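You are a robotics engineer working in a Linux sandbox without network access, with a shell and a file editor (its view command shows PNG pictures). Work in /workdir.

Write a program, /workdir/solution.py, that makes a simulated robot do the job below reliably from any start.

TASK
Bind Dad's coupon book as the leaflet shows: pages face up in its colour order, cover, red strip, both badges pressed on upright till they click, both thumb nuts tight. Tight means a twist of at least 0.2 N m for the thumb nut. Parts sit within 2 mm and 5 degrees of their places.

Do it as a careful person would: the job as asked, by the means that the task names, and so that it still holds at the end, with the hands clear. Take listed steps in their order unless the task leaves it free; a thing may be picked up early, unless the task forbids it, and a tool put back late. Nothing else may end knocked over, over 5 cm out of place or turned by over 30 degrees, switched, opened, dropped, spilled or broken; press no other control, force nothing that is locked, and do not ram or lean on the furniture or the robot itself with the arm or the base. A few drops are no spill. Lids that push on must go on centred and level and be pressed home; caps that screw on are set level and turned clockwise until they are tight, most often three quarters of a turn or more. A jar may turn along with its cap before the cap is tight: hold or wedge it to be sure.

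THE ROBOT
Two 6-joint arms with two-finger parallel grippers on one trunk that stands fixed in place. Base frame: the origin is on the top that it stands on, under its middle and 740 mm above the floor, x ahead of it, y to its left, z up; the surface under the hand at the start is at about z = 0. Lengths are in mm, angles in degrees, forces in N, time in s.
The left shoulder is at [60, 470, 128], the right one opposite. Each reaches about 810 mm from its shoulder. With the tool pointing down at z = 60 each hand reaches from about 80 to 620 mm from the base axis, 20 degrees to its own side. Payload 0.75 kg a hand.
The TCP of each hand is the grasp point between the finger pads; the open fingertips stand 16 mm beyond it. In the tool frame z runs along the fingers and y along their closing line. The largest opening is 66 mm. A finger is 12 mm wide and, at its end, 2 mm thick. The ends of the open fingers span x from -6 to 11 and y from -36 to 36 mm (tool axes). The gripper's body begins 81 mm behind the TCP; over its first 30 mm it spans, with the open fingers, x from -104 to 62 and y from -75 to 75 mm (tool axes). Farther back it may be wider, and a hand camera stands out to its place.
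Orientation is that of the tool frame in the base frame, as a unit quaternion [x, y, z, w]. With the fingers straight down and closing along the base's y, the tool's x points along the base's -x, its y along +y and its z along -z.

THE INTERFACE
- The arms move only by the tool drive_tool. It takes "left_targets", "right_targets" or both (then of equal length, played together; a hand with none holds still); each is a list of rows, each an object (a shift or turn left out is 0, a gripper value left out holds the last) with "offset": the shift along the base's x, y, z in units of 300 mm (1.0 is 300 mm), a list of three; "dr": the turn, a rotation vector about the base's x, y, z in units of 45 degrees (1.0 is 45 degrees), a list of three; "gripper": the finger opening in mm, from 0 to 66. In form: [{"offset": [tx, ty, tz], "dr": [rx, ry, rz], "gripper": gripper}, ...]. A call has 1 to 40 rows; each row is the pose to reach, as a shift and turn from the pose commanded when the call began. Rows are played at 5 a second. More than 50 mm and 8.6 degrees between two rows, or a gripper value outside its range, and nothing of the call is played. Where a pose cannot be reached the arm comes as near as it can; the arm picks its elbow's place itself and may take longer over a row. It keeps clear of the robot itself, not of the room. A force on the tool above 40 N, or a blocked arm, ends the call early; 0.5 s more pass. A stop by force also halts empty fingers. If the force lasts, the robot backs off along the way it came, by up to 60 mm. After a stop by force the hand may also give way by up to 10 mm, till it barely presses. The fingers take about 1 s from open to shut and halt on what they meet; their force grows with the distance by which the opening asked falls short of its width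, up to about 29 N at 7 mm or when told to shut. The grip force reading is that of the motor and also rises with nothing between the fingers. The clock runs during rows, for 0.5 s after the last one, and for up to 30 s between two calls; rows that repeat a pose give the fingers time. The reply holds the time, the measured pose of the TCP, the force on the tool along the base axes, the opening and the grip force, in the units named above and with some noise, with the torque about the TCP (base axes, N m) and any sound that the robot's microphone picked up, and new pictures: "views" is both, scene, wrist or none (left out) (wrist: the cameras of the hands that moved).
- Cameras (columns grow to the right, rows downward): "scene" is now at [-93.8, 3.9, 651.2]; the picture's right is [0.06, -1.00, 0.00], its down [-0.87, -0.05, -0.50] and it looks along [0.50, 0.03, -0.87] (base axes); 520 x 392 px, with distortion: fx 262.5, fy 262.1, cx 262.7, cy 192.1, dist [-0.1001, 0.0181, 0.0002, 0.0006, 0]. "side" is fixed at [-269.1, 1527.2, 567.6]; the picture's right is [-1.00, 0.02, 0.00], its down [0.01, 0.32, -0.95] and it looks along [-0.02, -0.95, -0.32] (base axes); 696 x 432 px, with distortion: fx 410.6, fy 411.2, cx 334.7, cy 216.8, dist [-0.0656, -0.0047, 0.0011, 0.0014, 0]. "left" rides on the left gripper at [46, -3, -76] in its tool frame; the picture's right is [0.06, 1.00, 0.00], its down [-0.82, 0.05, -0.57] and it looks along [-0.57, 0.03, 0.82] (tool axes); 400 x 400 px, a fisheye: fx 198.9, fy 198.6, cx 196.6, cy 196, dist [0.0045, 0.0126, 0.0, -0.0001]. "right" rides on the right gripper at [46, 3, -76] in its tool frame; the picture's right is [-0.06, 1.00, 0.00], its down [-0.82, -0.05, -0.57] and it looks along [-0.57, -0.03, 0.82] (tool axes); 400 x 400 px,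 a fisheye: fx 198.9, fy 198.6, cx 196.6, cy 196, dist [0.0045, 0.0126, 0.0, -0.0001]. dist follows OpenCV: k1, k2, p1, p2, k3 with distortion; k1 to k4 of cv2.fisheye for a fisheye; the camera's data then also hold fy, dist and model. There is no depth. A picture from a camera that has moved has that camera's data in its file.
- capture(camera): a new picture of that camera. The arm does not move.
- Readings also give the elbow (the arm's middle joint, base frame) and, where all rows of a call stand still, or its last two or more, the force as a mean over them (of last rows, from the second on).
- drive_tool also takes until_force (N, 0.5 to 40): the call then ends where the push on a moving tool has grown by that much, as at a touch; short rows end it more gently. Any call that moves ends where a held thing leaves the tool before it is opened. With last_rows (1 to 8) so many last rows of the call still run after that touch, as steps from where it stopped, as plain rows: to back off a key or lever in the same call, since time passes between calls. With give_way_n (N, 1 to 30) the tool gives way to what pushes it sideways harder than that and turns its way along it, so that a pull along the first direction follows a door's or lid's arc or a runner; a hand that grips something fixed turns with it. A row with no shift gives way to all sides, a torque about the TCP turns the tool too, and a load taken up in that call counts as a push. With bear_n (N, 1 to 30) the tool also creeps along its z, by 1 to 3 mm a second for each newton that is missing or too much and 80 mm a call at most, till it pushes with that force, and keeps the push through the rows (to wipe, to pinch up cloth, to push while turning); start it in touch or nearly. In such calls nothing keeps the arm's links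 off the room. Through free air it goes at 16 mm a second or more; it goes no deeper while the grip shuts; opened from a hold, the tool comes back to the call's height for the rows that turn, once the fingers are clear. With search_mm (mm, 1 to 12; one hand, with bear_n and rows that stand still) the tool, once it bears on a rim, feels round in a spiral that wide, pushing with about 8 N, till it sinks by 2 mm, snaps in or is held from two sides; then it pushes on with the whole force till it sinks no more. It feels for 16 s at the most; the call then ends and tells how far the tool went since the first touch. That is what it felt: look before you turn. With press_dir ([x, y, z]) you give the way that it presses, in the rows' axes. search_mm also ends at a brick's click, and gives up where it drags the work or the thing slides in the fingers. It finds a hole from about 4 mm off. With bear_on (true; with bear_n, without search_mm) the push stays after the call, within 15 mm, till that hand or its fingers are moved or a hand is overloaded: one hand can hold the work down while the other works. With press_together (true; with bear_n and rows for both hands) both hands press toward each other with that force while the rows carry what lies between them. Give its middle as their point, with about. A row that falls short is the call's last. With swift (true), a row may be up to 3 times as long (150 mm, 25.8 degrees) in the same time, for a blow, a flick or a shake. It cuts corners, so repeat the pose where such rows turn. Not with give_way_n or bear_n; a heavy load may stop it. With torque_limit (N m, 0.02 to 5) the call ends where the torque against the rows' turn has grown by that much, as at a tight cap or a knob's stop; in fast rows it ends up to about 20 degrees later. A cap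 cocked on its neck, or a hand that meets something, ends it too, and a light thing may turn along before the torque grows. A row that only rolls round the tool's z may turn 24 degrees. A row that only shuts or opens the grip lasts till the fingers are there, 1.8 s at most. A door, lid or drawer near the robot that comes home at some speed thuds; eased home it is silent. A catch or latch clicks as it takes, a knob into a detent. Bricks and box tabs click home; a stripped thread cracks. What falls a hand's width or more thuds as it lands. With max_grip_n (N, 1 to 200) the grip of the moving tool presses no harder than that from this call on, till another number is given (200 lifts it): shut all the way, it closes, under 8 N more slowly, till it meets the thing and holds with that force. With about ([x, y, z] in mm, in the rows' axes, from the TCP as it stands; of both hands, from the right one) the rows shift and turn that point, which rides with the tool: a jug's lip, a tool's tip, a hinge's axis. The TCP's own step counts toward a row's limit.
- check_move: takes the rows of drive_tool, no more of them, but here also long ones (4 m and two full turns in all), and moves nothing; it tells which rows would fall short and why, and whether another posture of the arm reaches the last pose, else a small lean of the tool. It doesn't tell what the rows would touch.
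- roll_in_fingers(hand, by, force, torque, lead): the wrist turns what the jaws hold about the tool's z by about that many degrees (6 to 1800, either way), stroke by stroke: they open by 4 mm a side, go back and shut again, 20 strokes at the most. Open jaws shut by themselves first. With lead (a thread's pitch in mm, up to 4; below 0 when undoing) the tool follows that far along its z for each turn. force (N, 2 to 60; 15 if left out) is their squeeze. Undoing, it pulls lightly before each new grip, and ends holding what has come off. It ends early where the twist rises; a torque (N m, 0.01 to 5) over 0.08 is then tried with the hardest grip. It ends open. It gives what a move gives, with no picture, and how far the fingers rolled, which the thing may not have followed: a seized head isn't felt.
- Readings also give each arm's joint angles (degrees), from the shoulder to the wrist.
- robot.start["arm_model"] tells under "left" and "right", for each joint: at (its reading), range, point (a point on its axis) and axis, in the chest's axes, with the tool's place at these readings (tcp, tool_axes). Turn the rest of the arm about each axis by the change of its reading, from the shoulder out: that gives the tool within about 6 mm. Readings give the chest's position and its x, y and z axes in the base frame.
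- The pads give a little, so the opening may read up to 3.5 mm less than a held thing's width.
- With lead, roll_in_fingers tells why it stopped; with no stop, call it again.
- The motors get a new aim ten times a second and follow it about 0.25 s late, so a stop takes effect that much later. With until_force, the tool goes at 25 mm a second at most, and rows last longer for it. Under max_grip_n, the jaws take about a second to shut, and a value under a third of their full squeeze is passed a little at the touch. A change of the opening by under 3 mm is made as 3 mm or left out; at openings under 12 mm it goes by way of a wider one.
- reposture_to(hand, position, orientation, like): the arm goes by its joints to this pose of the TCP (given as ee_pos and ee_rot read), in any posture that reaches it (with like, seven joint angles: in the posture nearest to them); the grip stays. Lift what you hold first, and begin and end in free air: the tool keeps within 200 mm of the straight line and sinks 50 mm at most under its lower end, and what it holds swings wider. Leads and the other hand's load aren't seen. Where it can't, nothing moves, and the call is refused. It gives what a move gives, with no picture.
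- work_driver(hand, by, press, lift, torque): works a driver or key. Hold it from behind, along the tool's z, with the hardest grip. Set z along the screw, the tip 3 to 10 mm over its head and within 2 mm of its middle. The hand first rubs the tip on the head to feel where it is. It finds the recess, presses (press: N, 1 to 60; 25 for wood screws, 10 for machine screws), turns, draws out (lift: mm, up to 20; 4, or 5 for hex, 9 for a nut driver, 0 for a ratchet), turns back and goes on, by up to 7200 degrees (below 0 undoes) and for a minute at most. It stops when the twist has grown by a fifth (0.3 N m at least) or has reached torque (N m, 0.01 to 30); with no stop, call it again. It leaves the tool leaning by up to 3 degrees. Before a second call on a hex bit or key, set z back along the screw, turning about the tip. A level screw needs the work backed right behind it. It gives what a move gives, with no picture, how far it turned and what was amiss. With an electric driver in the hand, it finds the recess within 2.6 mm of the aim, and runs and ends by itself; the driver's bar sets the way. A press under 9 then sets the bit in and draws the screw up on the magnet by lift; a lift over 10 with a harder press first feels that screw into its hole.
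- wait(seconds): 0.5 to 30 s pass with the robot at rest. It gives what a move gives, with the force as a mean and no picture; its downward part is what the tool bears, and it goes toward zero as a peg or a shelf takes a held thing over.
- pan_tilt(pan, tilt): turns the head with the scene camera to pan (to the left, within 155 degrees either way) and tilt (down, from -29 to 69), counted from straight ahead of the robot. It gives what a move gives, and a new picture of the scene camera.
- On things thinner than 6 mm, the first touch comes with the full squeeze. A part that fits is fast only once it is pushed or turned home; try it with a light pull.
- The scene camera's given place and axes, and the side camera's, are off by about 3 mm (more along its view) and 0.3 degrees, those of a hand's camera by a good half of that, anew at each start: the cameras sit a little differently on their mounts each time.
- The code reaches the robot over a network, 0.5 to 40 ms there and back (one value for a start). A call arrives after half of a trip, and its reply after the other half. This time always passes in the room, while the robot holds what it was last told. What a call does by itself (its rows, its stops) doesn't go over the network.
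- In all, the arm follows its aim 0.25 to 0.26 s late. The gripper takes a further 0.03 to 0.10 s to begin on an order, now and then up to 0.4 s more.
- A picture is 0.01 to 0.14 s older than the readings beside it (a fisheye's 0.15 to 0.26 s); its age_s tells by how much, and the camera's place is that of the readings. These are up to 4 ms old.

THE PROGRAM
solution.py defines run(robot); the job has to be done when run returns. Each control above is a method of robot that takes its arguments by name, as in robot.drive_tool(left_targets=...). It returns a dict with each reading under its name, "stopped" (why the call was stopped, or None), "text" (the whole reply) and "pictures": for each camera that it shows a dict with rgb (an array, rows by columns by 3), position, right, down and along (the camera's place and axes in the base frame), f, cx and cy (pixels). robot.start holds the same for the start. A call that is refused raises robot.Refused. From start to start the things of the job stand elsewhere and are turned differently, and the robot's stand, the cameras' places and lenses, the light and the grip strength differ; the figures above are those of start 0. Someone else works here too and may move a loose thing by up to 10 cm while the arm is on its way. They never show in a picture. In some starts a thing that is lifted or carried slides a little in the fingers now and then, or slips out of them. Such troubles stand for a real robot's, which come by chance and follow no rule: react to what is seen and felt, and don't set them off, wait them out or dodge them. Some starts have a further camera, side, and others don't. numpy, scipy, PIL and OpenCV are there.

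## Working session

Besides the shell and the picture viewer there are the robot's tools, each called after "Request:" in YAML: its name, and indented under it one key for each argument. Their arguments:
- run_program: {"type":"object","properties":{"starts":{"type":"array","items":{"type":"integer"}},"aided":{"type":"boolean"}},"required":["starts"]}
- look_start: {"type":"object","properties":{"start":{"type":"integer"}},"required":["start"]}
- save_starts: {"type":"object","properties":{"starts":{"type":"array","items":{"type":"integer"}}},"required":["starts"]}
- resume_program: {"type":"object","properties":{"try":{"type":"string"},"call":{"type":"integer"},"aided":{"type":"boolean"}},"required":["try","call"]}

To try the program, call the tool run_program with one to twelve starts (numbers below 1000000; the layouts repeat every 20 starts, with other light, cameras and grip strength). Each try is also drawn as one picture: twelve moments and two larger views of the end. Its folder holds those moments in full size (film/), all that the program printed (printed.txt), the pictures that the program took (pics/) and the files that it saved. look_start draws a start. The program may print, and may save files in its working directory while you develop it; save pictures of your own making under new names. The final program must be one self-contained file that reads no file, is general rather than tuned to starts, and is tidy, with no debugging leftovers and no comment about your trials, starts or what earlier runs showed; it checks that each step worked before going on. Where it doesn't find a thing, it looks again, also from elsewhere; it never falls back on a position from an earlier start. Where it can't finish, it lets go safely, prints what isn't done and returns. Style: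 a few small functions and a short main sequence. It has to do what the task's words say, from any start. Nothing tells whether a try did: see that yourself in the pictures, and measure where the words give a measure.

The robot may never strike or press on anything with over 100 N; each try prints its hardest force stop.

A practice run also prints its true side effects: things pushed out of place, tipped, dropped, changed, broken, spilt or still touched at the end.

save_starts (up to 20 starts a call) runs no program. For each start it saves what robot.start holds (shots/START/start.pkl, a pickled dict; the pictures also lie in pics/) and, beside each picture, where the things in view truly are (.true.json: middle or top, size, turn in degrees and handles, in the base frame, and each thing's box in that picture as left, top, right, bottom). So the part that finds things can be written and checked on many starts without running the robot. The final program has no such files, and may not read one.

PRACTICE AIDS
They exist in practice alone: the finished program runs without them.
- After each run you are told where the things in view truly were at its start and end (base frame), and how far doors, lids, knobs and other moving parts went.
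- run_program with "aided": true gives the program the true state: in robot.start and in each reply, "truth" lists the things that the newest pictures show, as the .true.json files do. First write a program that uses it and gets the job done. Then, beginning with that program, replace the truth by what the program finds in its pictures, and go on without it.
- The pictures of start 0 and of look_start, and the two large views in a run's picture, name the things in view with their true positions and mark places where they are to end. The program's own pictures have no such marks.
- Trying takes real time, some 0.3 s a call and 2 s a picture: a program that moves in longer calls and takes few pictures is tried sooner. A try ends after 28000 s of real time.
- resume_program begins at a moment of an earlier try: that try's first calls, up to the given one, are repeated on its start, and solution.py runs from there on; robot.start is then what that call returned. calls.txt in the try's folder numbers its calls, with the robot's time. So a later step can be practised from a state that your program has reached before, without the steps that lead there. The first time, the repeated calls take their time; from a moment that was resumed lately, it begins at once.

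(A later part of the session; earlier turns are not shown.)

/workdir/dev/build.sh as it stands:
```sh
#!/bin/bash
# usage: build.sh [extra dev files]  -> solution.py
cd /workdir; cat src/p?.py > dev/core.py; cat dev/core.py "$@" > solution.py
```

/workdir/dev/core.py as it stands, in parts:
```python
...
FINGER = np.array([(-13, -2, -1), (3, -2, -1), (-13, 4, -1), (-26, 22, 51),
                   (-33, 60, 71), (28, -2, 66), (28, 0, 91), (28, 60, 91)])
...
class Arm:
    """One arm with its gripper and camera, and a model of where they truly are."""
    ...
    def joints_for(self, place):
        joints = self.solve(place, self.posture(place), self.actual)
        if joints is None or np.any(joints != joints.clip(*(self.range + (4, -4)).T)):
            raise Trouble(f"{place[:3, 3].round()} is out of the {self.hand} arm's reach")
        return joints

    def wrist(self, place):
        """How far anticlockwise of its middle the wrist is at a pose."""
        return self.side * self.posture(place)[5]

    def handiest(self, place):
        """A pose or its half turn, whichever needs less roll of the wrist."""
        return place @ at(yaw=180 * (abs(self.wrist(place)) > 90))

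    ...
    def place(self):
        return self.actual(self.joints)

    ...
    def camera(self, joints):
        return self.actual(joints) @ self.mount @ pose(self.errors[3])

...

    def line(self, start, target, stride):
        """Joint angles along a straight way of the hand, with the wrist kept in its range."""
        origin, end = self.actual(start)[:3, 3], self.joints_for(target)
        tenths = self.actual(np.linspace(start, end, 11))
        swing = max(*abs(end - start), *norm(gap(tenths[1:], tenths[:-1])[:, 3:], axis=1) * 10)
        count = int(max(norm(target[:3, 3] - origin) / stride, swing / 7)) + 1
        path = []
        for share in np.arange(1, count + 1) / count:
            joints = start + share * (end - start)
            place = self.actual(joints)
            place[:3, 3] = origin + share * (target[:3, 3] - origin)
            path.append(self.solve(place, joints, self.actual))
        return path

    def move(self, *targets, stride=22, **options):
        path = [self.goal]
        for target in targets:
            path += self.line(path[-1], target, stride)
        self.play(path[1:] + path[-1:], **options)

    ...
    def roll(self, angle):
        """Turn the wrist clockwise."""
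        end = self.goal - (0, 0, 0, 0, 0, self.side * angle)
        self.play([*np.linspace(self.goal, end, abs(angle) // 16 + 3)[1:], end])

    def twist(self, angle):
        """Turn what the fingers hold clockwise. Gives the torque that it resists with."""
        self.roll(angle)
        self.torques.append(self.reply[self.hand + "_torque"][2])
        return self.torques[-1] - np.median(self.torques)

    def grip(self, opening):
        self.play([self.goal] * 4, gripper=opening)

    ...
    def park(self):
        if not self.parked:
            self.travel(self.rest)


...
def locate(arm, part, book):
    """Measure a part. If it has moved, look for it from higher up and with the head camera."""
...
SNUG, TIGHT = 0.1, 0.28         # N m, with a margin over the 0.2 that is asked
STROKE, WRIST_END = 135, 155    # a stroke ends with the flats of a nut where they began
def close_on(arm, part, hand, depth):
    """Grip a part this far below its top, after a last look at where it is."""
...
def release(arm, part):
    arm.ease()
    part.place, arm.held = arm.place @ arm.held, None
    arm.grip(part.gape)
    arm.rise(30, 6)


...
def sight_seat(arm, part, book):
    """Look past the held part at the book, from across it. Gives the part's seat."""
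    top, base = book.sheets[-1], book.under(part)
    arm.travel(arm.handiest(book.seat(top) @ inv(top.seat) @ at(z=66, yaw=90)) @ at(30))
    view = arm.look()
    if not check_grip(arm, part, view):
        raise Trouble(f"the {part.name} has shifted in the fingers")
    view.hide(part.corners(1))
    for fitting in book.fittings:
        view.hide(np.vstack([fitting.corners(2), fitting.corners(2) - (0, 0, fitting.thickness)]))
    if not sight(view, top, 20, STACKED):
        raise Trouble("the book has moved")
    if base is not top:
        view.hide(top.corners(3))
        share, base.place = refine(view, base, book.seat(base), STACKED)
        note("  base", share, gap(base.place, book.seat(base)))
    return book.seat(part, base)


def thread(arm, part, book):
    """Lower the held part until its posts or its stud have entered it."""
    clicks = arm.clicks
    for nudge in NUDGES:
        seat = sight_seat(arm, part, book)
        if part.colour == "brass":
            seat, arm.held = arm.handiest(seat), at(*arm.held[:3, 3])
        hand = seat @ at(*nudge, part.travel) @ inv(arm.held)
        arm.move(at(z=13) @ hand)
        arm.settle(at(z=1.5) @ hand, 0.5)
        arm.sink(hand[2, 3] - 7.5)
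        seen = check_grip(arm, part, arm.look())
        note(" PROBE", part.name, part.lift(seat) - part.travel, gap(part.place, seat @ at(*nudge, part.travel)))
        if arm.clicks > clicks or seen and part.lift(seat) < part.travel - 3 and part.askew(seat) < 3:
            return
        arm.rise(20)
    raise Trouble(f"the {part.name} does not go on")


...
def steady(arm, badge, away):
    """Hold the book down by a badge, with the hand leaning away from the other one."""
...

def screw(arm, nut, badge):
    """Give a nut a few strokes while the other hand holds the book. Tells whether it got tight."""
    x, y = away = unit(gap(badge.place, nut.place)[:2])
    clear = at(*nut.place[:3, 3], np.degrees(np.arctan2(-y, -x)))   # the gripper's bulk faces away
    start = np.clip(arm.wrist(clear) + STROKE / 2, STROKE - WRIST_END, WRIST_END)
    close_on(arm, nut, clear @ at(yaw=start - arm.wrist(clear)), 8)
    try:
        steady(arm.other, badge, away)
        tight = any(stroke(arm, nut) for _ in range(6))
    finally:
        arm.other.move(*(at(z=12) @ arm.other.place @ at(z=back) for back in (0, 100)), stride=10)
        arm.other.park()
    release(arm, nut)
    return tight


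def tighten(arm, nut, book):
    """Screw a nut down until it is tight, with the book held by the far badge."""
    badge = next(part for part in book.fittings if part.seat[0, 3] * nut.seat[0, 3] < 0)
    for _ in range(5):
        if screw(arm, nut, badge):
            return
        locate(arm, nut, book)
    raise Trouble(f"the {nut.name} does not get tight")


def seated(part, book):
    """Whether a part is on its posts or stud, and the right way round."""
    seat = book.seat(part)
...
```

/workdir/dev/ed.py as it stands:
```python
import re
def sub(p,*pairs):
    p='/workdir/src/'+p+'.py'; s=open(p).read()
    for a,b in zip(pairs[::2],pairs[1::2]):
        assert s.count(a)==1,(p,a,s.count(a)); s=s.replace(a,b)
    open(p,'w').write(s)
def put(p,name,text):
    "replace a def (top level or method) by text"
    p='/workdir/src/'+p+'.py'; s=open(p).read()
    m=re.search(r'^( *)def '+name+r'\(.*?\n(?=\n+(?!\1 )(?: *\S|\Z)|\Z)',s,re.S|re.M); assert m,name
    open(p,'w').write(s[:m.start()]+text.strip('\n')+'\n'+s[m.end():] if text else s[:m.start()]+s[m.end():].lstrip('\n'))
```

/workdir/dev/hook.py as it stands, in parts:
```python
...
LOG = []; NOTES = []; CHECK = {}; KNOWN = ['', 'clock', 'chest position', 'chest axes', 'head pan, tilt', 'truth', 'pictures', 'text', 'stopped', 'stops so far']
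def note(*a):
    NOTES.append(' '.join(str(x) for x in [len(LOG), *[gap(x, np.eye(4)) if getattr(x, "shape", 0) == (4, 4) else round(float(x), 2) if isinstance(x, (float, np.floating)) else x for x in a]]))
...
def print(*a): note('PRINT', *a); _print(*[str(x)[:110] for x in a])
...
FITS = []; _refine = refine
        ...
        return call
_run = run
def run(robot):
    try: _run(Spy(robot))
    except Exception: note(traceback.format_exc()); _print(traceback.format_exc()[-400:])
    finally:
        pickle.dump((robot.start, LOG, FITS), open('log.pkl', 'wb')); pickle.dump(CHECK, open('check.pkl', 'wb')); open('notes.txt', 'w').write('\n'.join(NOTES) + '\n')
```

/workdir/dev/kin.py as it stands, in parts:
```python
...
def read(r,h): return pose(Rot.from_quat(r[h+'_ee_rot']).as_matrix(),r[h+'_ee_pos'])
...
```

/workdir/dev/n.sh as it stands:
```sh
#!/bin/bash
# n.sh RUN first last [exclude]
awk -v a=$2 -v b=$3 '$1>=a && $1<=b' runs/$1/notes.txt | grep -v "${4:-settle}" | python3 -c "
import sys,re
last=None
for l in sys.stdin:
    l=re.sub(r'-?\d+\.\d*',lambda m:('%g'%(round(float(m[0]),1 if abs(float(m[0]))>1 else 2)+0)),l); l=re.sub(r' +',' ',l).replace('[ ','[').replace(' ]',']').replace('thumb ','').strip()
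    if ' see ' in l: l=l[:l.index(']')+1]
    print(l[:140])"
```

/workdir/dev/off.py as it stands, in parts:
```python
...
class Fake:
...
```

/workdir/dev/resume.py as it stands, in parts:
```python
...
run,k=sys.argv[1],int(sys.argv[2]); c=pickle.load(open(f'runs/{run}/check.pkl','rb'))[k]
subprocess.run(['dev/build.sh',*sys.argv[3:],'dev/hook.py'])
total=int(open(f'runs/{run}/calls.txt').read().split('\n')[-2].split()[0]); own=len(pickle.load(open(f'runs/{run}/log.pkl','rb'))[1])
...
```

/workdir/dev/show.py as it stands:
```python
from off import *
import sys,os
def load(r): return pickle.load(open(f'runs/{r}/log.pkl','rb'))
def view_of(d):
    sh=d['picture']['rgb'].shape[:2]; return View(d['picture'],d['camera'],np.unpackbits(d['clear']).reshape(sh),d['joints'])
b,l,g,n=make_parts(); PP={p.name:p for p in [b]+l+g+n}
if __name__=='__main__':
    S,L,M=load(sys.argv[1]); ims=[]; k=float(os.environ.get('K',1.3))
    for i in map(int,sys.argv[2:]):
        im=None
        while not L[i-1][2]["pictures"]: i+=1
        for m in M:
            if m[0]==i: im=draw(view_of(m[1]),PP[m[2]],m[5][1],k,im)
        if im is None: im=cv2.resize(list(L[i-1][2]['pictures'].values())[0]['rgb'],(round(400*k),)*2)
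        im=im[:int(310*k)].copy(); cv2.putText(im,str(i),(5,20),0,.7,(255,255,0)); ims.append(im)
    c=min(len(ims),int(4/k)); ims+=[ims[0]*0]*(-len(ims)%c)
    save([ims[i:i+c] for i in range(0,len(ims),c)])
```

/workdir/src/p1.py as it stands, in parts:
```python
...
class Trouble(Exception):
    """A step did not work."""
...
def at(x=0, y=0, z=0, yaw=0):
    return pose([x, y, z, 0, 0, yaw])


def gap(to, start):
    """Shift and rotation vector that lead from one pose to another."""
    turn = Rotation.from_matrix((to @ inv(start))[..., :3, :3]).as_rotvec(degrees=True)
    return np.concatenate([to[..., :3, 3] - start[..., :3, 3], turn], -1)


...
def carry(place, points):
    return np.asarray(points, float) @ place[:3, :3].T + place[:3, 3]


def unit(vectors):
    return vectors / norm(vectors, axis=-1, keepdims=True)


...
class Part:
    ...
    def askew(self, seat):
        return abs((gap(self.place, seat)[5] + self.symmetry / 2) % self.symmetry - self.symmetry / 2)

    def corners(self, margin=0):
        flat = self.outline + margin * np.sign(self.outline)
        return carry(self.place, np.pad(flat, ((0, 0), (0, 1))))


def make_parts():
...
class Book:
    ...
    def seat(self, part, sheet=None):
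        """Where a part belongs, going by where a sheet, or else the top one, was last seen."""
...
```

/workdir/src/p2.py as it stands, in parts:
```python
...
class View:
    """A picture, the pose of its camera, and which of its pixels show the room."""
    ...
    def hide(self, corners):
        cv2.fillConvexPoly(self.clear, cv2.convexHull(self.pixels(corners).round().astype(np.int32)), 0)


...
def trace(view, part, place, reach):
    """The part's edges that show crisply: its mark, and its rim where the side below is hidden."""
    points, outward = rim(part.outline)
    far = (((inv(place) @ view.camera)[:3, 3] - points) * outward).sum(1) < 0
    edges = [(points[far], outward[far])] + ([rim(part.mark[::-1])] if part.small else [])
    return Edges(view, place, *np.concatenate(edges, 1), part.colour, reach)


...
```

View /workdir/runs/030_start41/film.png

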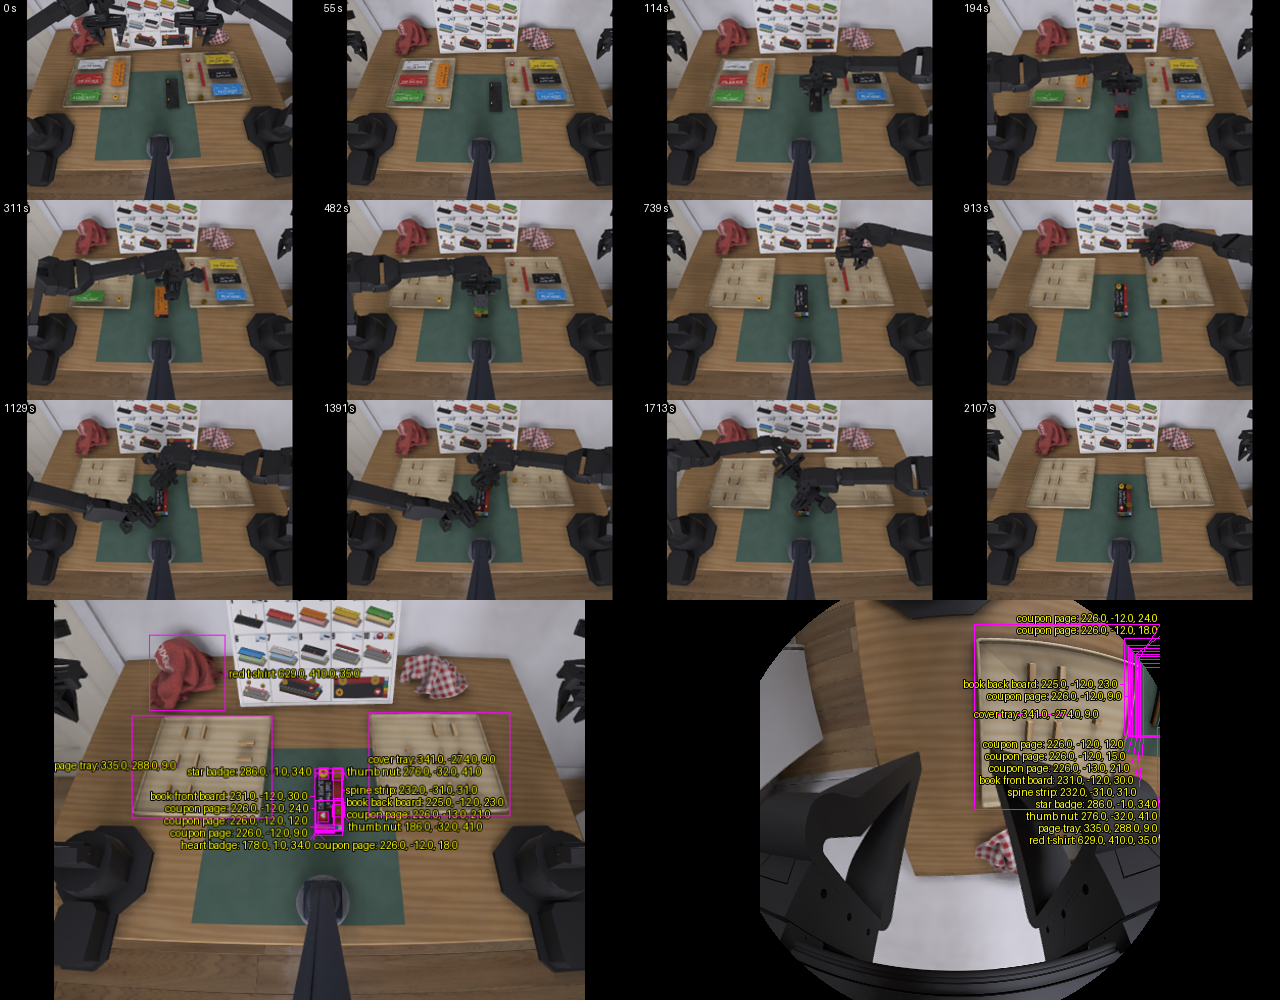

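```bash
cd /workdir && cat > dev/tw.py <<'EOF'
import sys,glob,re,numpy as np
for f in sorted(glob.glob(f'runs/{sys.argv[1]}_start*/notes.txt')):
    o=f[14:-10]; tot=0
    for l in open(f):
        if '=====' in l and 'nut' in l:
            w=l.split()[2]
            if w not in o: o+=f'\n  {w}'; tot=0
            o+=' '+l.split()[-2][0]
        if 'steadied' in l: o+=' |'
        if 'STOPPED' in l and 'first' in o: o+=' STOP'
        if 'twisted' in l:
            b=re.findall(r'\[(.*?)\]',l); t=np.array(b[0].split(),float); z=float(b[1].split()[2]); a=0; last=0
            for x in t: a+=min(15 if last<.1 else 5,135-a); last=x
            tot+=a; o+=f' {z:.0f}'
            if t.max()>.16: o+=f'({tot}°'+(' TIGHT' if (t>=.28).sum()>=2 else '')+f' {t.max():.2f})'
    print(o)
EOF
python3 dev/tw.py 030
```

```text
41
  first r | 45 41 41 39 38 38 | 43 40 38 36 36 35 | 40 35 34 34(2160° 0.37) STOP r | 39(2185° TIGHT 0.32)
  second r | 44 38 37 37 36 37 | 40 38 36 36 35 36(1620° 0.19) | 39 35(1840° TIGHT 0.36) STOP r | 40 37 37(2180° TIGHT 0.33)
43
  first r | 43 39 40 40 40 39 | 40 36 38 37 37 37 | 39 35 35 35(2160° 0.17) 36(2185° TIGHT 0.33)
  second r | 43 37 37 36(540° 0.22) 36 36(810° 0.19) | 40 35(1080° 0.21) 35(1175° TIGHT 0.82) STOP r | 41 37 37 36 35 35 | 38 35(2225° TIGHT 0.31)
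45
  first r | 45 44 43 42 42 42 | 42 41 40 40 39 39 | 42 40 40 38(2160° 0.23) 38(2180° TIGHT 0.39)
  second r | 46 44 42 42 41 41 | 44 42 41 41 41 40 | 43 41 40 40 39(2185° TIGHT 0.32)
46
  first r | 44 40 40 39 39 39 | 41 39 38 37 37 37 | 40 STOP r | 41 31(1950° TIGHT 0.32)
  second r | 43 40 40 40 41 40 | 43 40 40 39 39 39 | 40 38 37 37(2160° 0.24) 38(2180° TIGHT 0.41)
47
  first r | 41 39 38 38 36 36 | 43 39 39 39 38 38 | 40 36 36 36(2160° 0.31) 35(2180° TIGHT 0.39)
  second r | 41 39 38 38 38 37 | 40 38 38 38 37 37 | 39 36 35 34(2155° TIGHT 0.39)
48
  first r | 45 42 40 39 40 40 | 42 37 36 36 36 36 | 41 38 38 38 38(2190° TIGHT 0.40)
  second r | 44 42 41 41 41 40 | 42 38 37 36 36 36 | 42 39 38 38 38(2185° TIGHT 0.33)
50
  first r | 45 42 40 39 39 39 | 45 41 39 39 37 38 | 41 35 34(1985° TIGHT 1.31) STOP r | 40 37(2240° TIGHT 0.34)
  second r | 43 40 39 39 38 38 | 43 39 38 39 38 38 | 42 40 38 38 39(2185° TIGHT 0.42)
51
  first r | 44 40 39 39 38 39 | 42 41 40 40 39 39 | 39 38 37 37(2160° 0.18) 38(2185° TIGHT 0.33)
  second r | 43 41 41 41 41 40 | 40 39 39 39 38 38 | 41 38 38 38 38(2200° TIGHT 0.34)
52
  first r | 44 43 42 38 38 38 | 42 38 37 36 36 36 | 41 36 36 36(2160° 0.19) 35(2185° TIGHT 0.39)
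  second r | 43 39 39 39 39 39 | 42 39 39 39 38 38 | 40 37 37 36 37(2180° TIGHT 0.34)
53
  first r | 45 42 41 41 40 41 | 43 41 40 39 39 40 | 40 37 36 37(2160° 0.21) 37(2180° TIGHT 0.40)
  second r | 44 41 41 40 40 39 | 41 39 38 38 37 37 | 40 39 37 36 36(2190° TIGHT 0.38)
55
  first r r STOP r | 44 39 37 37 37 37 | 42 40 37 36 35 35 | 40 39 36 35 36(2200° TIGHT 0.34)
  second r | 42 39 39 38 38 39 | 40 38 37 37 36 36 | 40 37 36 36 36(2190° TIGHT 0.34)
58
  first r | 43 40 38 38 38 37 | 43 38 37 37 36 34(1580° TIGHT 1.24) STOP r | 41 38 38 37 37(2255° 0.36) 37(2290° TIGHT 0.32)
  second r | 44 41 40 39 39 38 | 43 39 39 39 38 38 | 42 40 40 40 40(2190° TIGHT 0.36)
```

```bash
cd /workdir && dev/n.sh 030_start45 385 412; echo; dev/n.sh 030_start45 462 500 "settle\|see"; echo; dev/n.sh 030_start52 412 430; echo;  dev/n.sh 030_start55 525 541;  echo;  dev/n.sh 030_start55 620 640
```

```text
385 see strip 1 1 [235.3 -44.9 35.1 2.4 2.4 -178.8]
385 see strip 1 1 [235.3 -44.9 35.1 2.4 2.4 -178.8]
387 see strip 1 1 [237 -44.6 35.4 -2.1 1.2 -178.9]
387 see strip 1 1 [237 -44.6 35.4 -2.1 1.2 -178.9]
387 measured strip 1 [236.6 -44.7 35] -178.8 [0.54 -1.6]
387 facing [[76.2, 114.7], [13.1, 20.2]]
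387 SEATED? strip [0.25 0.67 0.06 0 0 0.1]
387 LIFT strip 0.06 [0.25 0.67 0.06 0 0 0.1]
387 CHECKPOINT 9
387 ===== star badge left 657.5
390 see star badge 0.94 1 [255.1 126.6 11.8 0 0 2.4]
390 see star badge 0.94 1 [255.1 126.6 11.8 0 0 2.4]
392 see star badge 0.56 1 [256.6 127.3 9.7 0 0 2.7]
392 see star badge 0.56 1 [256.6 127.3 9.7 0 0 2.7]
392 measured star badge 1 [255.2 127 14.6] 2.6 [-0.02 0]
394 see strip 0.99 1 [237.6 -46.7 34.9 0.19 0.76 -178.5]
394 see strip 0.99 1 [237.6 -46.7 34.9 0.23 0.87 -178.5]
396 see strip 0.98 1 [237 -46.5 33.9 1.7 0.15 -178.5]
396 see strip 0.98 1 [237 -46.5 33.9 1.7 0.15 -178.5]
396 measured strip 1 [237.6 -46.6 34.8] -178.5 [-0.02 0.87]
396 facing [[140.8, 136.9], [14.9, 23.1]]
396 SEATED? star badge [-35.5 140.1 -24.3 0 0 91]
399 see star badge 0.51 1 [255.6 127.1 14.2 -0.01 0.02 2.5]
399 see star badge 0.51 1 [255.6 127.1 14.2 -0.01 0.02 2.5]
402 sink 14.7 -0.17 5
404 gripped star badge 20.6 [-0.95 -0.38 5.3 -0.06 -0.12 -14.9]
405 held star badge 1 [-1.3 0.18 5.3 -0.06 -0.11 -14.7]
408 held star badge 1 [-1.3 0.18 5.2 -0.07 -0.11 -14.8]
408 see strip 0.58 0.6 [237.3 -46.6 34.7 -0.01 0 -178.3]
408 see strip 0.37 0.6 [237.2 -44.4 34.7 -0.01 0 -178.3]
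408 PRINT star badge: the book has moved
410 held star badge 1 [-1.3 0.18 5.2 -0.07 -0.1 -14.6]

462 SEARCH heart badge 0.76 [391 -336 15 0 0 0]
466 measured heart badge 1 [391 -337.2 14.8] 4.4 [0.01 -0.01]
470 measured strip 1 [237.1 -46.5 35] 179.7 [0.94 -1]
470 facing [[81.5, 116.2], [13.2, 20.6]]
470 SEATED? heart badge [207.8 -323.1 -24.1 0 0 94.7]
476 sink 15.6 0.87 4.6
477 sink 10.4 9.7 29
478 ease [0, 0.2, 7.9] [393.9 -336.2 18.7]
479 gripped heart badge 0 [-2.7 0.06 -4 -0.37 0.7 -16.4]
479 PRINT heart badge: the fingers missed the heart badge
481 ===== heart badge right 1044.8
485 measured heart badge 0.97 [391.3 -337.1 14.7] 3.5 [0.01 -0.01]
489 measured strip 1 [236.6 -46.4 34.8] 179.8 [0.73 -0.86]
489 facing [[87, 112.5], [14.8, 18]]
489 SEATED? heart badge [208.6 -322.9 -24.1 0 0 93.7]
495 sink 14.6 -0.12 5
497 gripped heart badge 20.6 [-1.3 0.36 6 -0.06 0.19 -74.3]
498 held heart badge 1 [-0.63 0.42 6 -0.07 0.2 -74.6]

413 see star badge 0.48 0.71 [244.8 218.3 16.5 0 0.01 -0.16]
413 see star badge 0.48 0.71 [244.8 218.3 16.5 0 0.01 -0.14]
416 sink 15.3 0.47 4.6
418 gripped star badge 20.5 [-1.9 -0.75 5.6 -0.13 -0.02 -14.6]
419 held star badge 0.8 [-2.3 0.02 5.7 -0.13 -0.01 -14.4]
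422 held star badge 0.8 [-2.4 0.02 5.8 -0.13 -0.01 -14.5]
422 see strip 0.54 0.53 [236.4 -19.1 34 0 0.01 -178.4]
422 see strip 0.44 0.57 [236.4 -17.1 33.8 -0.01 -0.01 179.8]
422 PRINT star badge: the book has moved
424 held star badge 1 [-2.3 0.02 5.6 -0.14 0 -14.5]
427 ===== star badge left 943.5
429 see star badge 0.82 1 [244.1 216 11.2 0 0 0.29]
429 see star badge 0.82 1 [244.1 216 11.3 0 0 0.29]

527 see star badge 0.54 1 [244.2 130.9 15.1 0 0.02 1.2]
527 see star badge 0.54 1 [244.2 130.9 15.1 0 0.02 1.3]
530 sink 15.5 0.54 4.4
531 sink 2.4 1.4 4.1
533 gripped star badge 20.8 [-2 -0.36 6.9 -0.09 -0.11 -15]
534 held star badge 1 [-1.2 0.07 6.9 -0.1 -0.1 -14.7]
537 held star badge 0.82 [-2.1 0.05 6.1 -0.09 -0.1 -17.4]
537 see strip 0.14 0.5 [251.5 -57.2 36.2 4.6 2.6 171.5]
537 see strip 0.61 0.37 [254.1 -61 36.1 4.8 2.5 175.8]
537 PRINT star badge: the book has moved
539 held star badge 0.89 [-2 0.06 5.9 -0.1 -0.08 -17.5]

621 see first nut 1 0.96 [158.1 -345.6 12.7 0 0 0.28]
621 see first nut 1 0.98 [158.1 -345.6 12.8 0 0 -0.52]
623 see first nut 1 1 [158.3 -345.9 12.3 0 0 -0.61]
623 see first nut 1 1 [158.3 -345.9 12.4 0 0 -1]
623 measured first nut 0.99 [158.1 -345.8 13] -0.84 [0 -0.01]
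625 see star badge 0.97 1 [302.8 -34.4 38.6 0 0 -91.6]
625 see star badge 0.97 1 [302.8 -34.4 38.6 0 0 -91.7]
627 see star badge 0.79 1 [303.1 -34.4 38.7 0 0 -91.9]
627 see star badge 0.79 1 [303.1 -34.4 38.7 0 0 -91.9]
627 measured star badge 1 [302.9 -34.4 38.7] -91.7 [0 0]
629 see heart badge 1 1 [195.1 -25 35.6 0 0 -93.4]
629 see heart badge 1 1 [195.1 -25 35.6 0 0 -93.4]
631 see heart badge 1 1 [195.7 -24.1 35.1 -0.01 -0.01 -93.7]
631 see heart badge 1 1 [195.7 -24.1 35.2 -0.01 -0.01 -93.6]
631 measured heart badge 0.99 [195.2 -24.9 36.9] -93.6 [0.02 0]
631 SEATED? first nut [-133 -280.2 -34.8 0 0 -175.8]
634 see first nut -1 0.05 [155.8 -346.9 13 0 0 -0.63]
634 see first nut -1 0.07 [155.5 -346 13 0 0 -1.4]
634 PRINT first nut: the first nut has moved
634 ===== first nut right 1379.3
636 see first nut -1 0.05 [158.1 -351.6 18.6 0 0 -0.98]
636 see first nut -1 0.5 [207.5 -348.2 4.5 0 0 -6.2]
638 see first nut -1 0.17 [158.1 -344.4 14.3 0 0 -0.65]
638 see first nut -1 0.6 [199.3 -318.1 5.1 0 0.01 -1.8]
640 see first nut -1 0.19 [159.1 -347.7 15.9 0 0 -1]
640 see first nut -0.4 0.41 [124.8 -292.1 24.4 0 0 -1.9]
```

```bash
cd /workdir && ls -la runs/*/log.pkl | awk '{print $5/1e6, $9}' | tail -12; python3 - <<'EOF'
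import glob,re
for f in sorted(glob.glob('runs/029_start*/notes.txt')+glob.glob('runs/030_start*/notes.txt')):
    N=open(f).read().split('\n'); o=f[5:-10]
    for i,l in enumerate(N):
        m=re.match(r'(\d+)\s+held (\w+) (badge|thumb)',l)
        if m and ' see strip' in N[i+1]:
            o+=f" {m[2][:2]}:{max(float(N[j].split()[4]) for j in (i+1,i+2))}"
            if 'base' in N[i+3]: o+='/'+N[i+3].split()[2]
    print(o)
EOF
```

```text
8.88316 runs/018_start3/log.pkl
0.975849 runs/019_start3/log.pkl
4.58263 runs/020_start3/log.pkl
4.07109 runs/021_start3/log.pkl
5.70784 runs/022_start3/log.pkl
5.2103 runs/023_start3/log.pkl
33.0084 runs/024_start5/log.pkl
31.9702 runs/024_start8/log.pkl
26.7697 runs/026_start9/log.pkl
26.7451 runs/027_start9/log.pkl
27.2075 runs/028_start20/log.pkl
32.0062 runs/028_start24/log.pkl
029_start20 st:0.8/1.0 he:0.92/0.86 fi:0.86 se:0.98
029_start22 st:0.93/0.99 he:0.99/0.81 fi:1.0 se:0.98
029_start24 st:0.77/0.84 st:1.0/0.96 he:1.0/0.86 fi:1.0 se:1.0
029_start25 st:0.97/0.97 he:1.0/0.94 he:0.99/0.92 he:0.99/0.87 he:1.0/0.93 he:1.0/0.87 he:1.0/0.85 he:1.0/0.88 he:1.0/0.78 he:1.0/0.82 he:0.99/0.94 he:0.99/0.9 he:1.0/0.95
029_start29 st:1.0/0.99 he:1.0/0.82 fi:1.0 se:1.0
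029_start33 st:0.73/1.0 st:1.0/0.91 he:1.0/0.91 fi:1.0 fi:1.0 se:1.0
029_start34 st:0.97/0.87 he:1.0/0.84 fi:1.0 se:1.0
029_start35 st:1.0/0.94 he:1.0/0.88 fi:1.0 se:1.0
029_start36 st:0.97/0.96 he:1.0/0.62 fi:1.0 se:0.98
029_start37 st:0.87/0.94 he:1.0/0.75 he:1.0/0.85 fi:1.0 se:1.0
029_start38 st:0.83/0.99 he:0.99/0.82 fi:1.0 se:1.0
029_start39 st:0.97/1.0 he:0.99/0.77 fi:1.0 se:1.0
030_start41 st:0.97/0.99 he:1.0/0.89 fi:1.0 se:1.0
030_start43 st:0.67/0.96 st:1.0/0.99 he:1.0/0.9 fi:0.97 se:1.0
030_start45 st:0.6 st:0.63/0.97 he:1.0/0.82 fi:1.0 se:1.0
030_start46 st:0.73/0.97 he:0.86/0.98 he:0.96/0.96 fi:1.0 se:1.0
030_start47 st:0.73/0.99 he:0.97/0.86 fi:1.0 fi:0.96 se:0.89 se:0.97 se:0.95
030_start48 st:0.77/1.0 he:1.0/0.67 fi:0.99 se:0.98
030_start50 st:0.93/0.96 he:1.0/0.75 fi:1.0 fi:1.0 se:1.0
030_start51 st:0.63/0.99 he:0.97/0.78 fi:0.97 se:0.95 se:0.95 se:0.95
030_start52 st:0.57 st:0.63/0.97 he:1.0/0.78 fi:0.88 se:0.98 se:1.0
030_start53 st:0.7/0.99 he:1.0/0.91 fi:1.0 se:0.98
030_start55 st:0.5 st:0.73/0.91 he:1.0/0.92 fi:1.0 se:1.0
030_start58 st:0.7/1.0 he:0.94/0.74 fi:1.0 se:0.98
```

```bash
cd /workdir && cat > dev/t34.py <<'EOF'
from show import *
S,L,M=load('028_start24')
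board,leaves,badges,nuts=make_parts(); site=at(235,0,0,180)
for p in [board]+leaves+badges+nuts: p.place=site@p.seat
for h in 'left','right':
  A=Arm(Fake(S),h); pic=S['pictures'][h]
  for part,top,base in (badges[0],leaves[-1],leaves[-2]),(nuts[0],leaves[-1],None),(leaves[-1],leaves[-2],None),(leaves[2],leaves[1],None):
    o=f'{h} {part.name:16}'
    for off in 30,35,40,45:
        hand=A.handiest(site@at(z=66,yaw=90))@at(off); A.joints=A.joints_for(hand); A.opening=part.width-1.5
        v=View(pic,A.camera(A.joints),np.zeros((400,400),np.uint8),A.joints); cv2.circle(v.clear,(round(pic['cx']),round(pic['cy'])),214,1,-1)
        for s in 1,-1: v.hide(carry(A.place,(FINGER+(0,A.opening/2,0))*(1,s,1)))
        keep=part.place; part.place=hand@at(-1.5,0,9 if not part.small else 6.5); v.hide(part.corners(1)); part.place=keep
        o+=f' | {off}: {len(trace(v,top,top.place,2).points)}'
        if base: v.hide(top.corners(3)); o+=f'/{len(trace(v,base,base.place,2).points)}'
    print(o)
EOF
PYTHONPATH=$PYTHONPATH:dev python3 dev/t34.py
```

```text
left star badge       | 30: 40/70 | 35: 48/70 | 40: 48/70 | 45: 48/70
left first thumb nut  | 30: 36 | 35: 48 | 40: 48 | 45: 48
left strip            | 30: 104 | 35: 108 | 40: 108 | 45: 108
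left yellow page      | 30: 77 | 35: 76 | 40: 76 | 45: 76
right star badge       | 30: 78/80 | 35: 48/87 | 40: 48/88 | 45: 48/90
right first thumb nut  | 30: 78 | 35: 48 | 40: 48 | 45: 48
right strip            | 30: 103 | 35: 107 | 40: 107 | 45: 107
right yellow page      | 30: 76 | 35: 76 | 40: 76 | 45: 76
```

```bash
cd /workdir && for s in 41 55 47 46; do echo "--- $s"; awk '/===== star/{p=1} /===== first/{p=0} p' runs/030_start$s/notes.txt | grep "held\|PROBE\|bear\|ease\|PRESSED\|TEXT\|SEATED\|base" | cut -c1-110 | sed 's/  */ /g'; done
```

```text
--- 41
367 SEATED? star badge [-51.61 180.69 -23.79 0. 0. 88.78]
376 held star badge 1.0 [ -1.48 0.1 6.76 0.05 0.04 -13.71]
379 held star badge 0.95 [ -1.4 0.11 6.61 0.05 0.06 -13.42]
379 base 0.99 [ 0.61 -0.56 -0.18 -0.04 0. -0.36]
388 held star badge 1.0 [ -1.53 0.12 6.87 0.06 0.06 -14.12]
388 PROBE star badge -4.01 [ 0.93 -1.08 -4.01 -0.52 -0.2 -0.7 ]
389 TEXT heard: snap
389 bear 17 [0.6, -1.4, 14.8] [292.57 10.34 29.99]
390 ease [2.4, -4.9, 9.6] [292.57 10.24 30.2 ]
392 PRESSED True
396 SEATED? star badge [ 1.08 -0.91 1.13 0. 0. -0.69]
405 SEATED? heart badge [ 261.18 -173.36 -23.4 0. 0. 91.51]
414 held heart badge 0.9 [ -1.07 0.01 5.43 0.02 -0.08 -14.59]
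417 held heart badge 0.9 [ -1.15 0.01 5.66 0.02 -0.08 -14.66]
417 base 0.89 [ 0.98 -0.43 -0.06 -0. 0.03 -0.05]
426 held heart badge 0.9 [ -1.37 -0. 6.14 0.02 -0.09 -14.3 ]
426 PROBE heart badge -4.98 [ 0.32 1.79 -4.98 0.48 -0.13 0.22]
427 TEXT heard: snap
427 bear 17 [2.3, 4.5, 16.3] [185.78 12.13 28.83]
428 ease [0.8, 3.2, 8.0] [185.79 12.21 29.02]
430 PRESSED True
434 SEATED? heart badge [ 1.08 2.24 -0.99 0. 0. 0.3 ]
--- 55
524 SEATED? star badge [-65.01 162.62 -24.62 0. 0. 95.36]
534 held star badge 1.0 [ -1.23 0.07 6.89 -0.1 -0.1 -14.69]
537 held star badge 0.82 [ -2.09 0.05 6.11 -0.09 -0.1 -17.41]
539 held star badge 0.89 [ -2. 0.06 5.88 -0.1 -0.08 -17.47]
550 SEATED? star badge [-64.72 161.34 -22.74 0. 0. 94.72]
559 held star badge 0.91 [ -0.87 0.08 5.55 0.07 0.12 105.49]
562 held star badge 0.86 [ -0.74 0.07 5.29 0.08 0.13 105.54]
562 base 0.91 [-1.73 -1.02 -0.46 -0.08 0.02 0.25]
570 held star badge 1.0 [ -1. 0.09 5.76 0.07 0.13 105.96]
570 PROBE star badge -3.76 [ 1.71 -1.79 -3.76 -0.53 -0.45 0.35]
571 bear 17 [5.5, -11.2, 16.7] [307.58 -35.47 32.57]
572 bear 23 [4.0, -8.3, 18.8] [307.69 -35.4 32.27]
573 bear 28 [-1.4, 2.6, 20.0] [307.35 -34.86 28.78]
574 TEXT heard: snap
574 ease [4.4, -9.7, 7.7] [307.1 -34.63 28.71]
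576 PRESSED True
580 SEATED? star badge [ 0.26 -2.34 2.3 0. 0. 1.62]
589 SEATED? heart badge [ 250.51 -236.1 -22.96 0. 0. 96.07]
599 held heart badge 0.9 [ -1.47 0. 7.43 -0.04 0.07 -15.18]
602 held heart badge 0.9 [ -1.48 -0. 7.38 -0.05 0.07 -15.29]
602 base 0.92 [ 0.05 -0.71 -0.05 -0.01 -0. 0.83]
610 held heart badge 0.9 [ -1.56 0.01 7.61 -0.05 0.07 -15.64]
610 PROBE heart badge -4.98 [ 0.97 2.39 -4.98 0.51 -0.47 -0.41]
611 bear 17 [-0.4, -2.2, 14.3] [198.49 -24.68 28.95]
612 TEXT heard: snap
612 bear 23 [-1.7, -3.2, 24.9] [198.27 -25.31 28.05]
613 ease [-0.3, 3.1, 10.4] [198.52 -25.32 28.13]
615 PRESSED True
619 SEATED? heart badge [-1.99 -0.38 -0.04 0. 0. 1.98]
--- 47
368 SEATED? star badge [-71.4 148.92 -22.3 0. 0. 79.78]
377 held star badge 1.0 [ -0.92 0.08 5.25 0.02 0.06 -14.48]
380 held star badge 1.0 [ -0.97 0.11 5.39 0.02 0.07 -14.83]
380 base 0.99 [-0.32 1.01 -0.02 -0.01 0. -0.29]
388 held star badge 1.0 [ -1.26 0.07 6.1 0.02 0.06 -14.91]
388 PROBE star badge -4.25 [ 1.5 -1.35 -4.25 -0.96 -0.4 0.25]
389 TEXT heard: snap
389 bear 17 [2.1, -3.2, 15.4] [292.86 -10.94 30.05]
390 ease [0.5, -1.7, 7.7] [293.01 -10.83 30.25]
392 PRESSED True
396 SEATED? star badge [ 0.54 0.83 0.79 0. 0. -0.48]
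405 SEATED? heart badge [ 270.13 -261.89 -24.36 0. 0. 89.91]
415 held heart badge 0.9 [ -0.74 0.06 6.42 0.22 -0.27 -15.5 ]
418 held heart badge 0.87 [ -0.93 0.05 6.41 0.22 -0.27 -13.99]
418 base 0.86 [ 0.86 0.34 -0.05 -0.01 0.06 -0.83]
427 held heart badge 0.9 [ -1.18 0.05 7.55 0.23 -0.28 -16.98]
427 PROBE heart badge -4.68 [ 0.26 1.49 -4.68 0. -0.04 -2.89]
428 bear 17 [-0.1, 4.4, 17.9] [185.21 -6.87 29.35]
429 TEXT heard: snap
429 bear 23 [-0.4, 1.3, 23.9] [185. -7.32 28.64]
430 ease [1.8, 9.1, 9.6] [185. -7.32 28.84]
432 PRESSED True
436 SEATED? heart badge [ 3.04 3.58 -0.68 0. 0. -2.08]
--- 46
405 SEATED? star badge [-48.22 189.39 -23.6 0. 0. 92.75]
414 held star badge 1.0 [ -0.76 0.27 6.4 0.22 0.18 -14.92]
417 held star badge 1.0 [ -0.84 0.28 6.47 0.22 0.18 -14.94]
417 base 0.97 [ 0.06 0.91 0.04 -0. -0. -0.33]
429 held star badge 1.0 [ -0.94 0.25 6.86 0.22 0.19 -15.06]
429 PROBE star badge -4.19 [ 0.84 -1.81 -4.19 -0.67 -0.21 -0.13]
430 bear 17 [0.0, 1.2, 14.1] [294.52 13.73 30.75]
431 TEXT heard: snap
431 bear 23 [-3.6, 4.7, 22.8] [294.05 13.76 29.86]
432 ease [0.8, -2.5, 10.3] [294.18 13.84 30.06]
434 PRESSED True
438 SEATED? star badge [-0.09 0.22 0.24 0. 0. -0.4 ]
447 SEATED? heart badge [ 272.94 -185.65 -24.37 0. 0. 91.38]
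456 held heart badge 0.93 [ -1.58 0.07 5.76 -0.09 -0.13 -14.95]
459 held heart badge 0.93 [ -1.94 0.08 6.37 -0.09 -0.14 -14.74]
459 base 0.98 [ 0.78 0.14 -0.02 0.01 -0.02 -0.46]
468 held heart badge 0.97 [ -2.72 0.24 5.5 -0.07 -0.15 -32.16]
468 PROBE heart badge -3.28 [ 0.33 1.99 -3.28 0.52 -0.18 -17.26]
471 held heart badge 0.97 [ -2.67 0.16 4.97 -0.08 -0.13 -29.71]
471 base 0.96 [ 0.71 0.42 -0.08 -0.02 -0.01 -0.15]
480 held heart badge 0.97 [ -2.77 0.14 5.4 -0.08 -0.14 -29.37]
480 PROBE heart badge -3.7 [ 0.8 2.57 -3.7 0.74 -0.13 0.02]
481 bear 17 [-0.8, -1.0, 15.6] [185.06 20.92 32.51]
482 TEXT heard: snap
482 bear 23 [-2.5, -3.1, 20.0] [185.1 20.46 31.51]
483 ease [0.7, 7.6, 8.9] [185.12 20.58 31.9 ]
485 PRESSED True
489 SEATED? heart badge [1.58 2.38 0.1 0. 0. 1.37]
```

```bash
cd /workdir && PYTHONPATH=$PYTHONPATH:dev python3 - <<'EOF'
from ed import *
sub('p3','''    def line(self, start''','''    def stay(self, joints):
        """Keep to some joint angles while the wrist works: friction lets go then, so aim against the drift."""
        self.goal, self.drag, self.lead = joints, np.zeros(6), self.lead + joints - self.joints

    def line(self, start''')
sub('p5','@ at(30))','@ at(37))','part.askew(seat) < 3:','part.askew(seat) < 2.2:')
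put('p5','stroke','''
def stroke(arm, nut, joints):
    """Give a nut one stroke of the wrist, in small steps once it resists. Tells whether it got tight."""
    arm.stay(joints)
    arm.grip(0)
    turned, torques = 0, [0]
    while turned < STROKE:
        step = min(15 if torques[-1] < SNUG else 5, STROKE - turned)
        torques.append(arm.twist(step))
        turned += step
        if sum(torque > TIGHT for torque in torques) == 2:
            note("  twisted", np.array(torques[1:]), arm.opening, arm.place[:3, 3], arm.reply[arm.hand + "_ft_force"], arm.reply[arm.other.hand + "_ee_pos"], arm.reply[arm.other.hand + "_ft_force"])
            return True
    note("  twisted", np.array(torques[1:]), arm.opening, arm.place[:3, 3], arm.reply[arm.hand + "_ft_force"], arm.reply[arm.other.hand + "_ee_pos"], arm.reply[arm.other.hand + "_ft_force"])
    arm.grip(nut.gape)
    arm.roll(-STROKE)
    return False
''')
put('p5','screw','''
def screw(arm, nut, badge):
    """Give a nut a few strokes while the other hand holds the book. Tells whether it got tight."""
    x, y = away = unit(gap(badge.place, nut.place)[:2])
    clear = at(*nut.place[:3, 3], np.degrees(np.arctan2(-y, -x)))   # the gripper's bulk faces away
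    start = np.clip(arm.wrist(clear) + STROKE / 2, STROKE - WRIST_END, WRIST_END)
    close_on(arm, nut, clear @ at(yaw=start - arm.wrist(clear)), 7)
    joints = arm.joints
    try:
        steady(arm.other, badge, away)
        return any(stroke(arm, nut, joints) for _ in range(6))
    finally:
        release(arm, nut)
        arm.other.move(*(at(z=12) @ arm.other.place @ at(z=back) for back in (0, 100)), stride=10)
        arm.other.park()
''')
put('p5','tighten','''
def tighten(arm, nut, book):
    """Screw a nut down until it is tight, and still is at a fresh grip."""
    badge = next(part for part in book.fittings if part.seat[0, 3] * nut.seat[0, 3] < 0)
    tight = []
    for _ in range(7):
        tight.append(screw(arm, nut, badge))
        if tight[-2:] == [True, True]:
            return
        locate(arm, nut, book)
    raise Trouble(f"the {nut.name} does not get tight")
''')
s=open('dev/hook.py').read()
s=s.replace("pickle.dump((robot.start, LOG, FITS), open('log.pkl', 'wb'));","""slim(); pickle.dump((robot.start, LOG, FITS), open('log.pkl', 'wb'));""").replace("_run = run\n","""def slim():
    for _, _, r in LOG:
        for p in r['pictures'].values(): p['rgb'] = cv2.imencode('.jpg', p['rgb'], [1, 97])[1]
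_run = run
""")
open('dev/hook.py','w').write(s)
s=open('dev/show.py').read()
s=s.replace("def load(r): return pickle.load(open(f'runs/{r}/log.pkl','rb'))","""def load(r):
    S,L,M=pickle.load(open(f'runs/{r}/log.pkl','rb'))
    for _,_,q in L:
        for p in q['pictures'].values():
            if p['rgb'].ndim<3: p['rgb']=cv2.imdecode(p['rgb'],1)
    return S,L,M""")
open('dev/show.py','w').write(s)
EOF
dev/build.sh dev/hook.py; cp -r src old/src_031; python3 -c "import solution"
```

```text
(no output)
```

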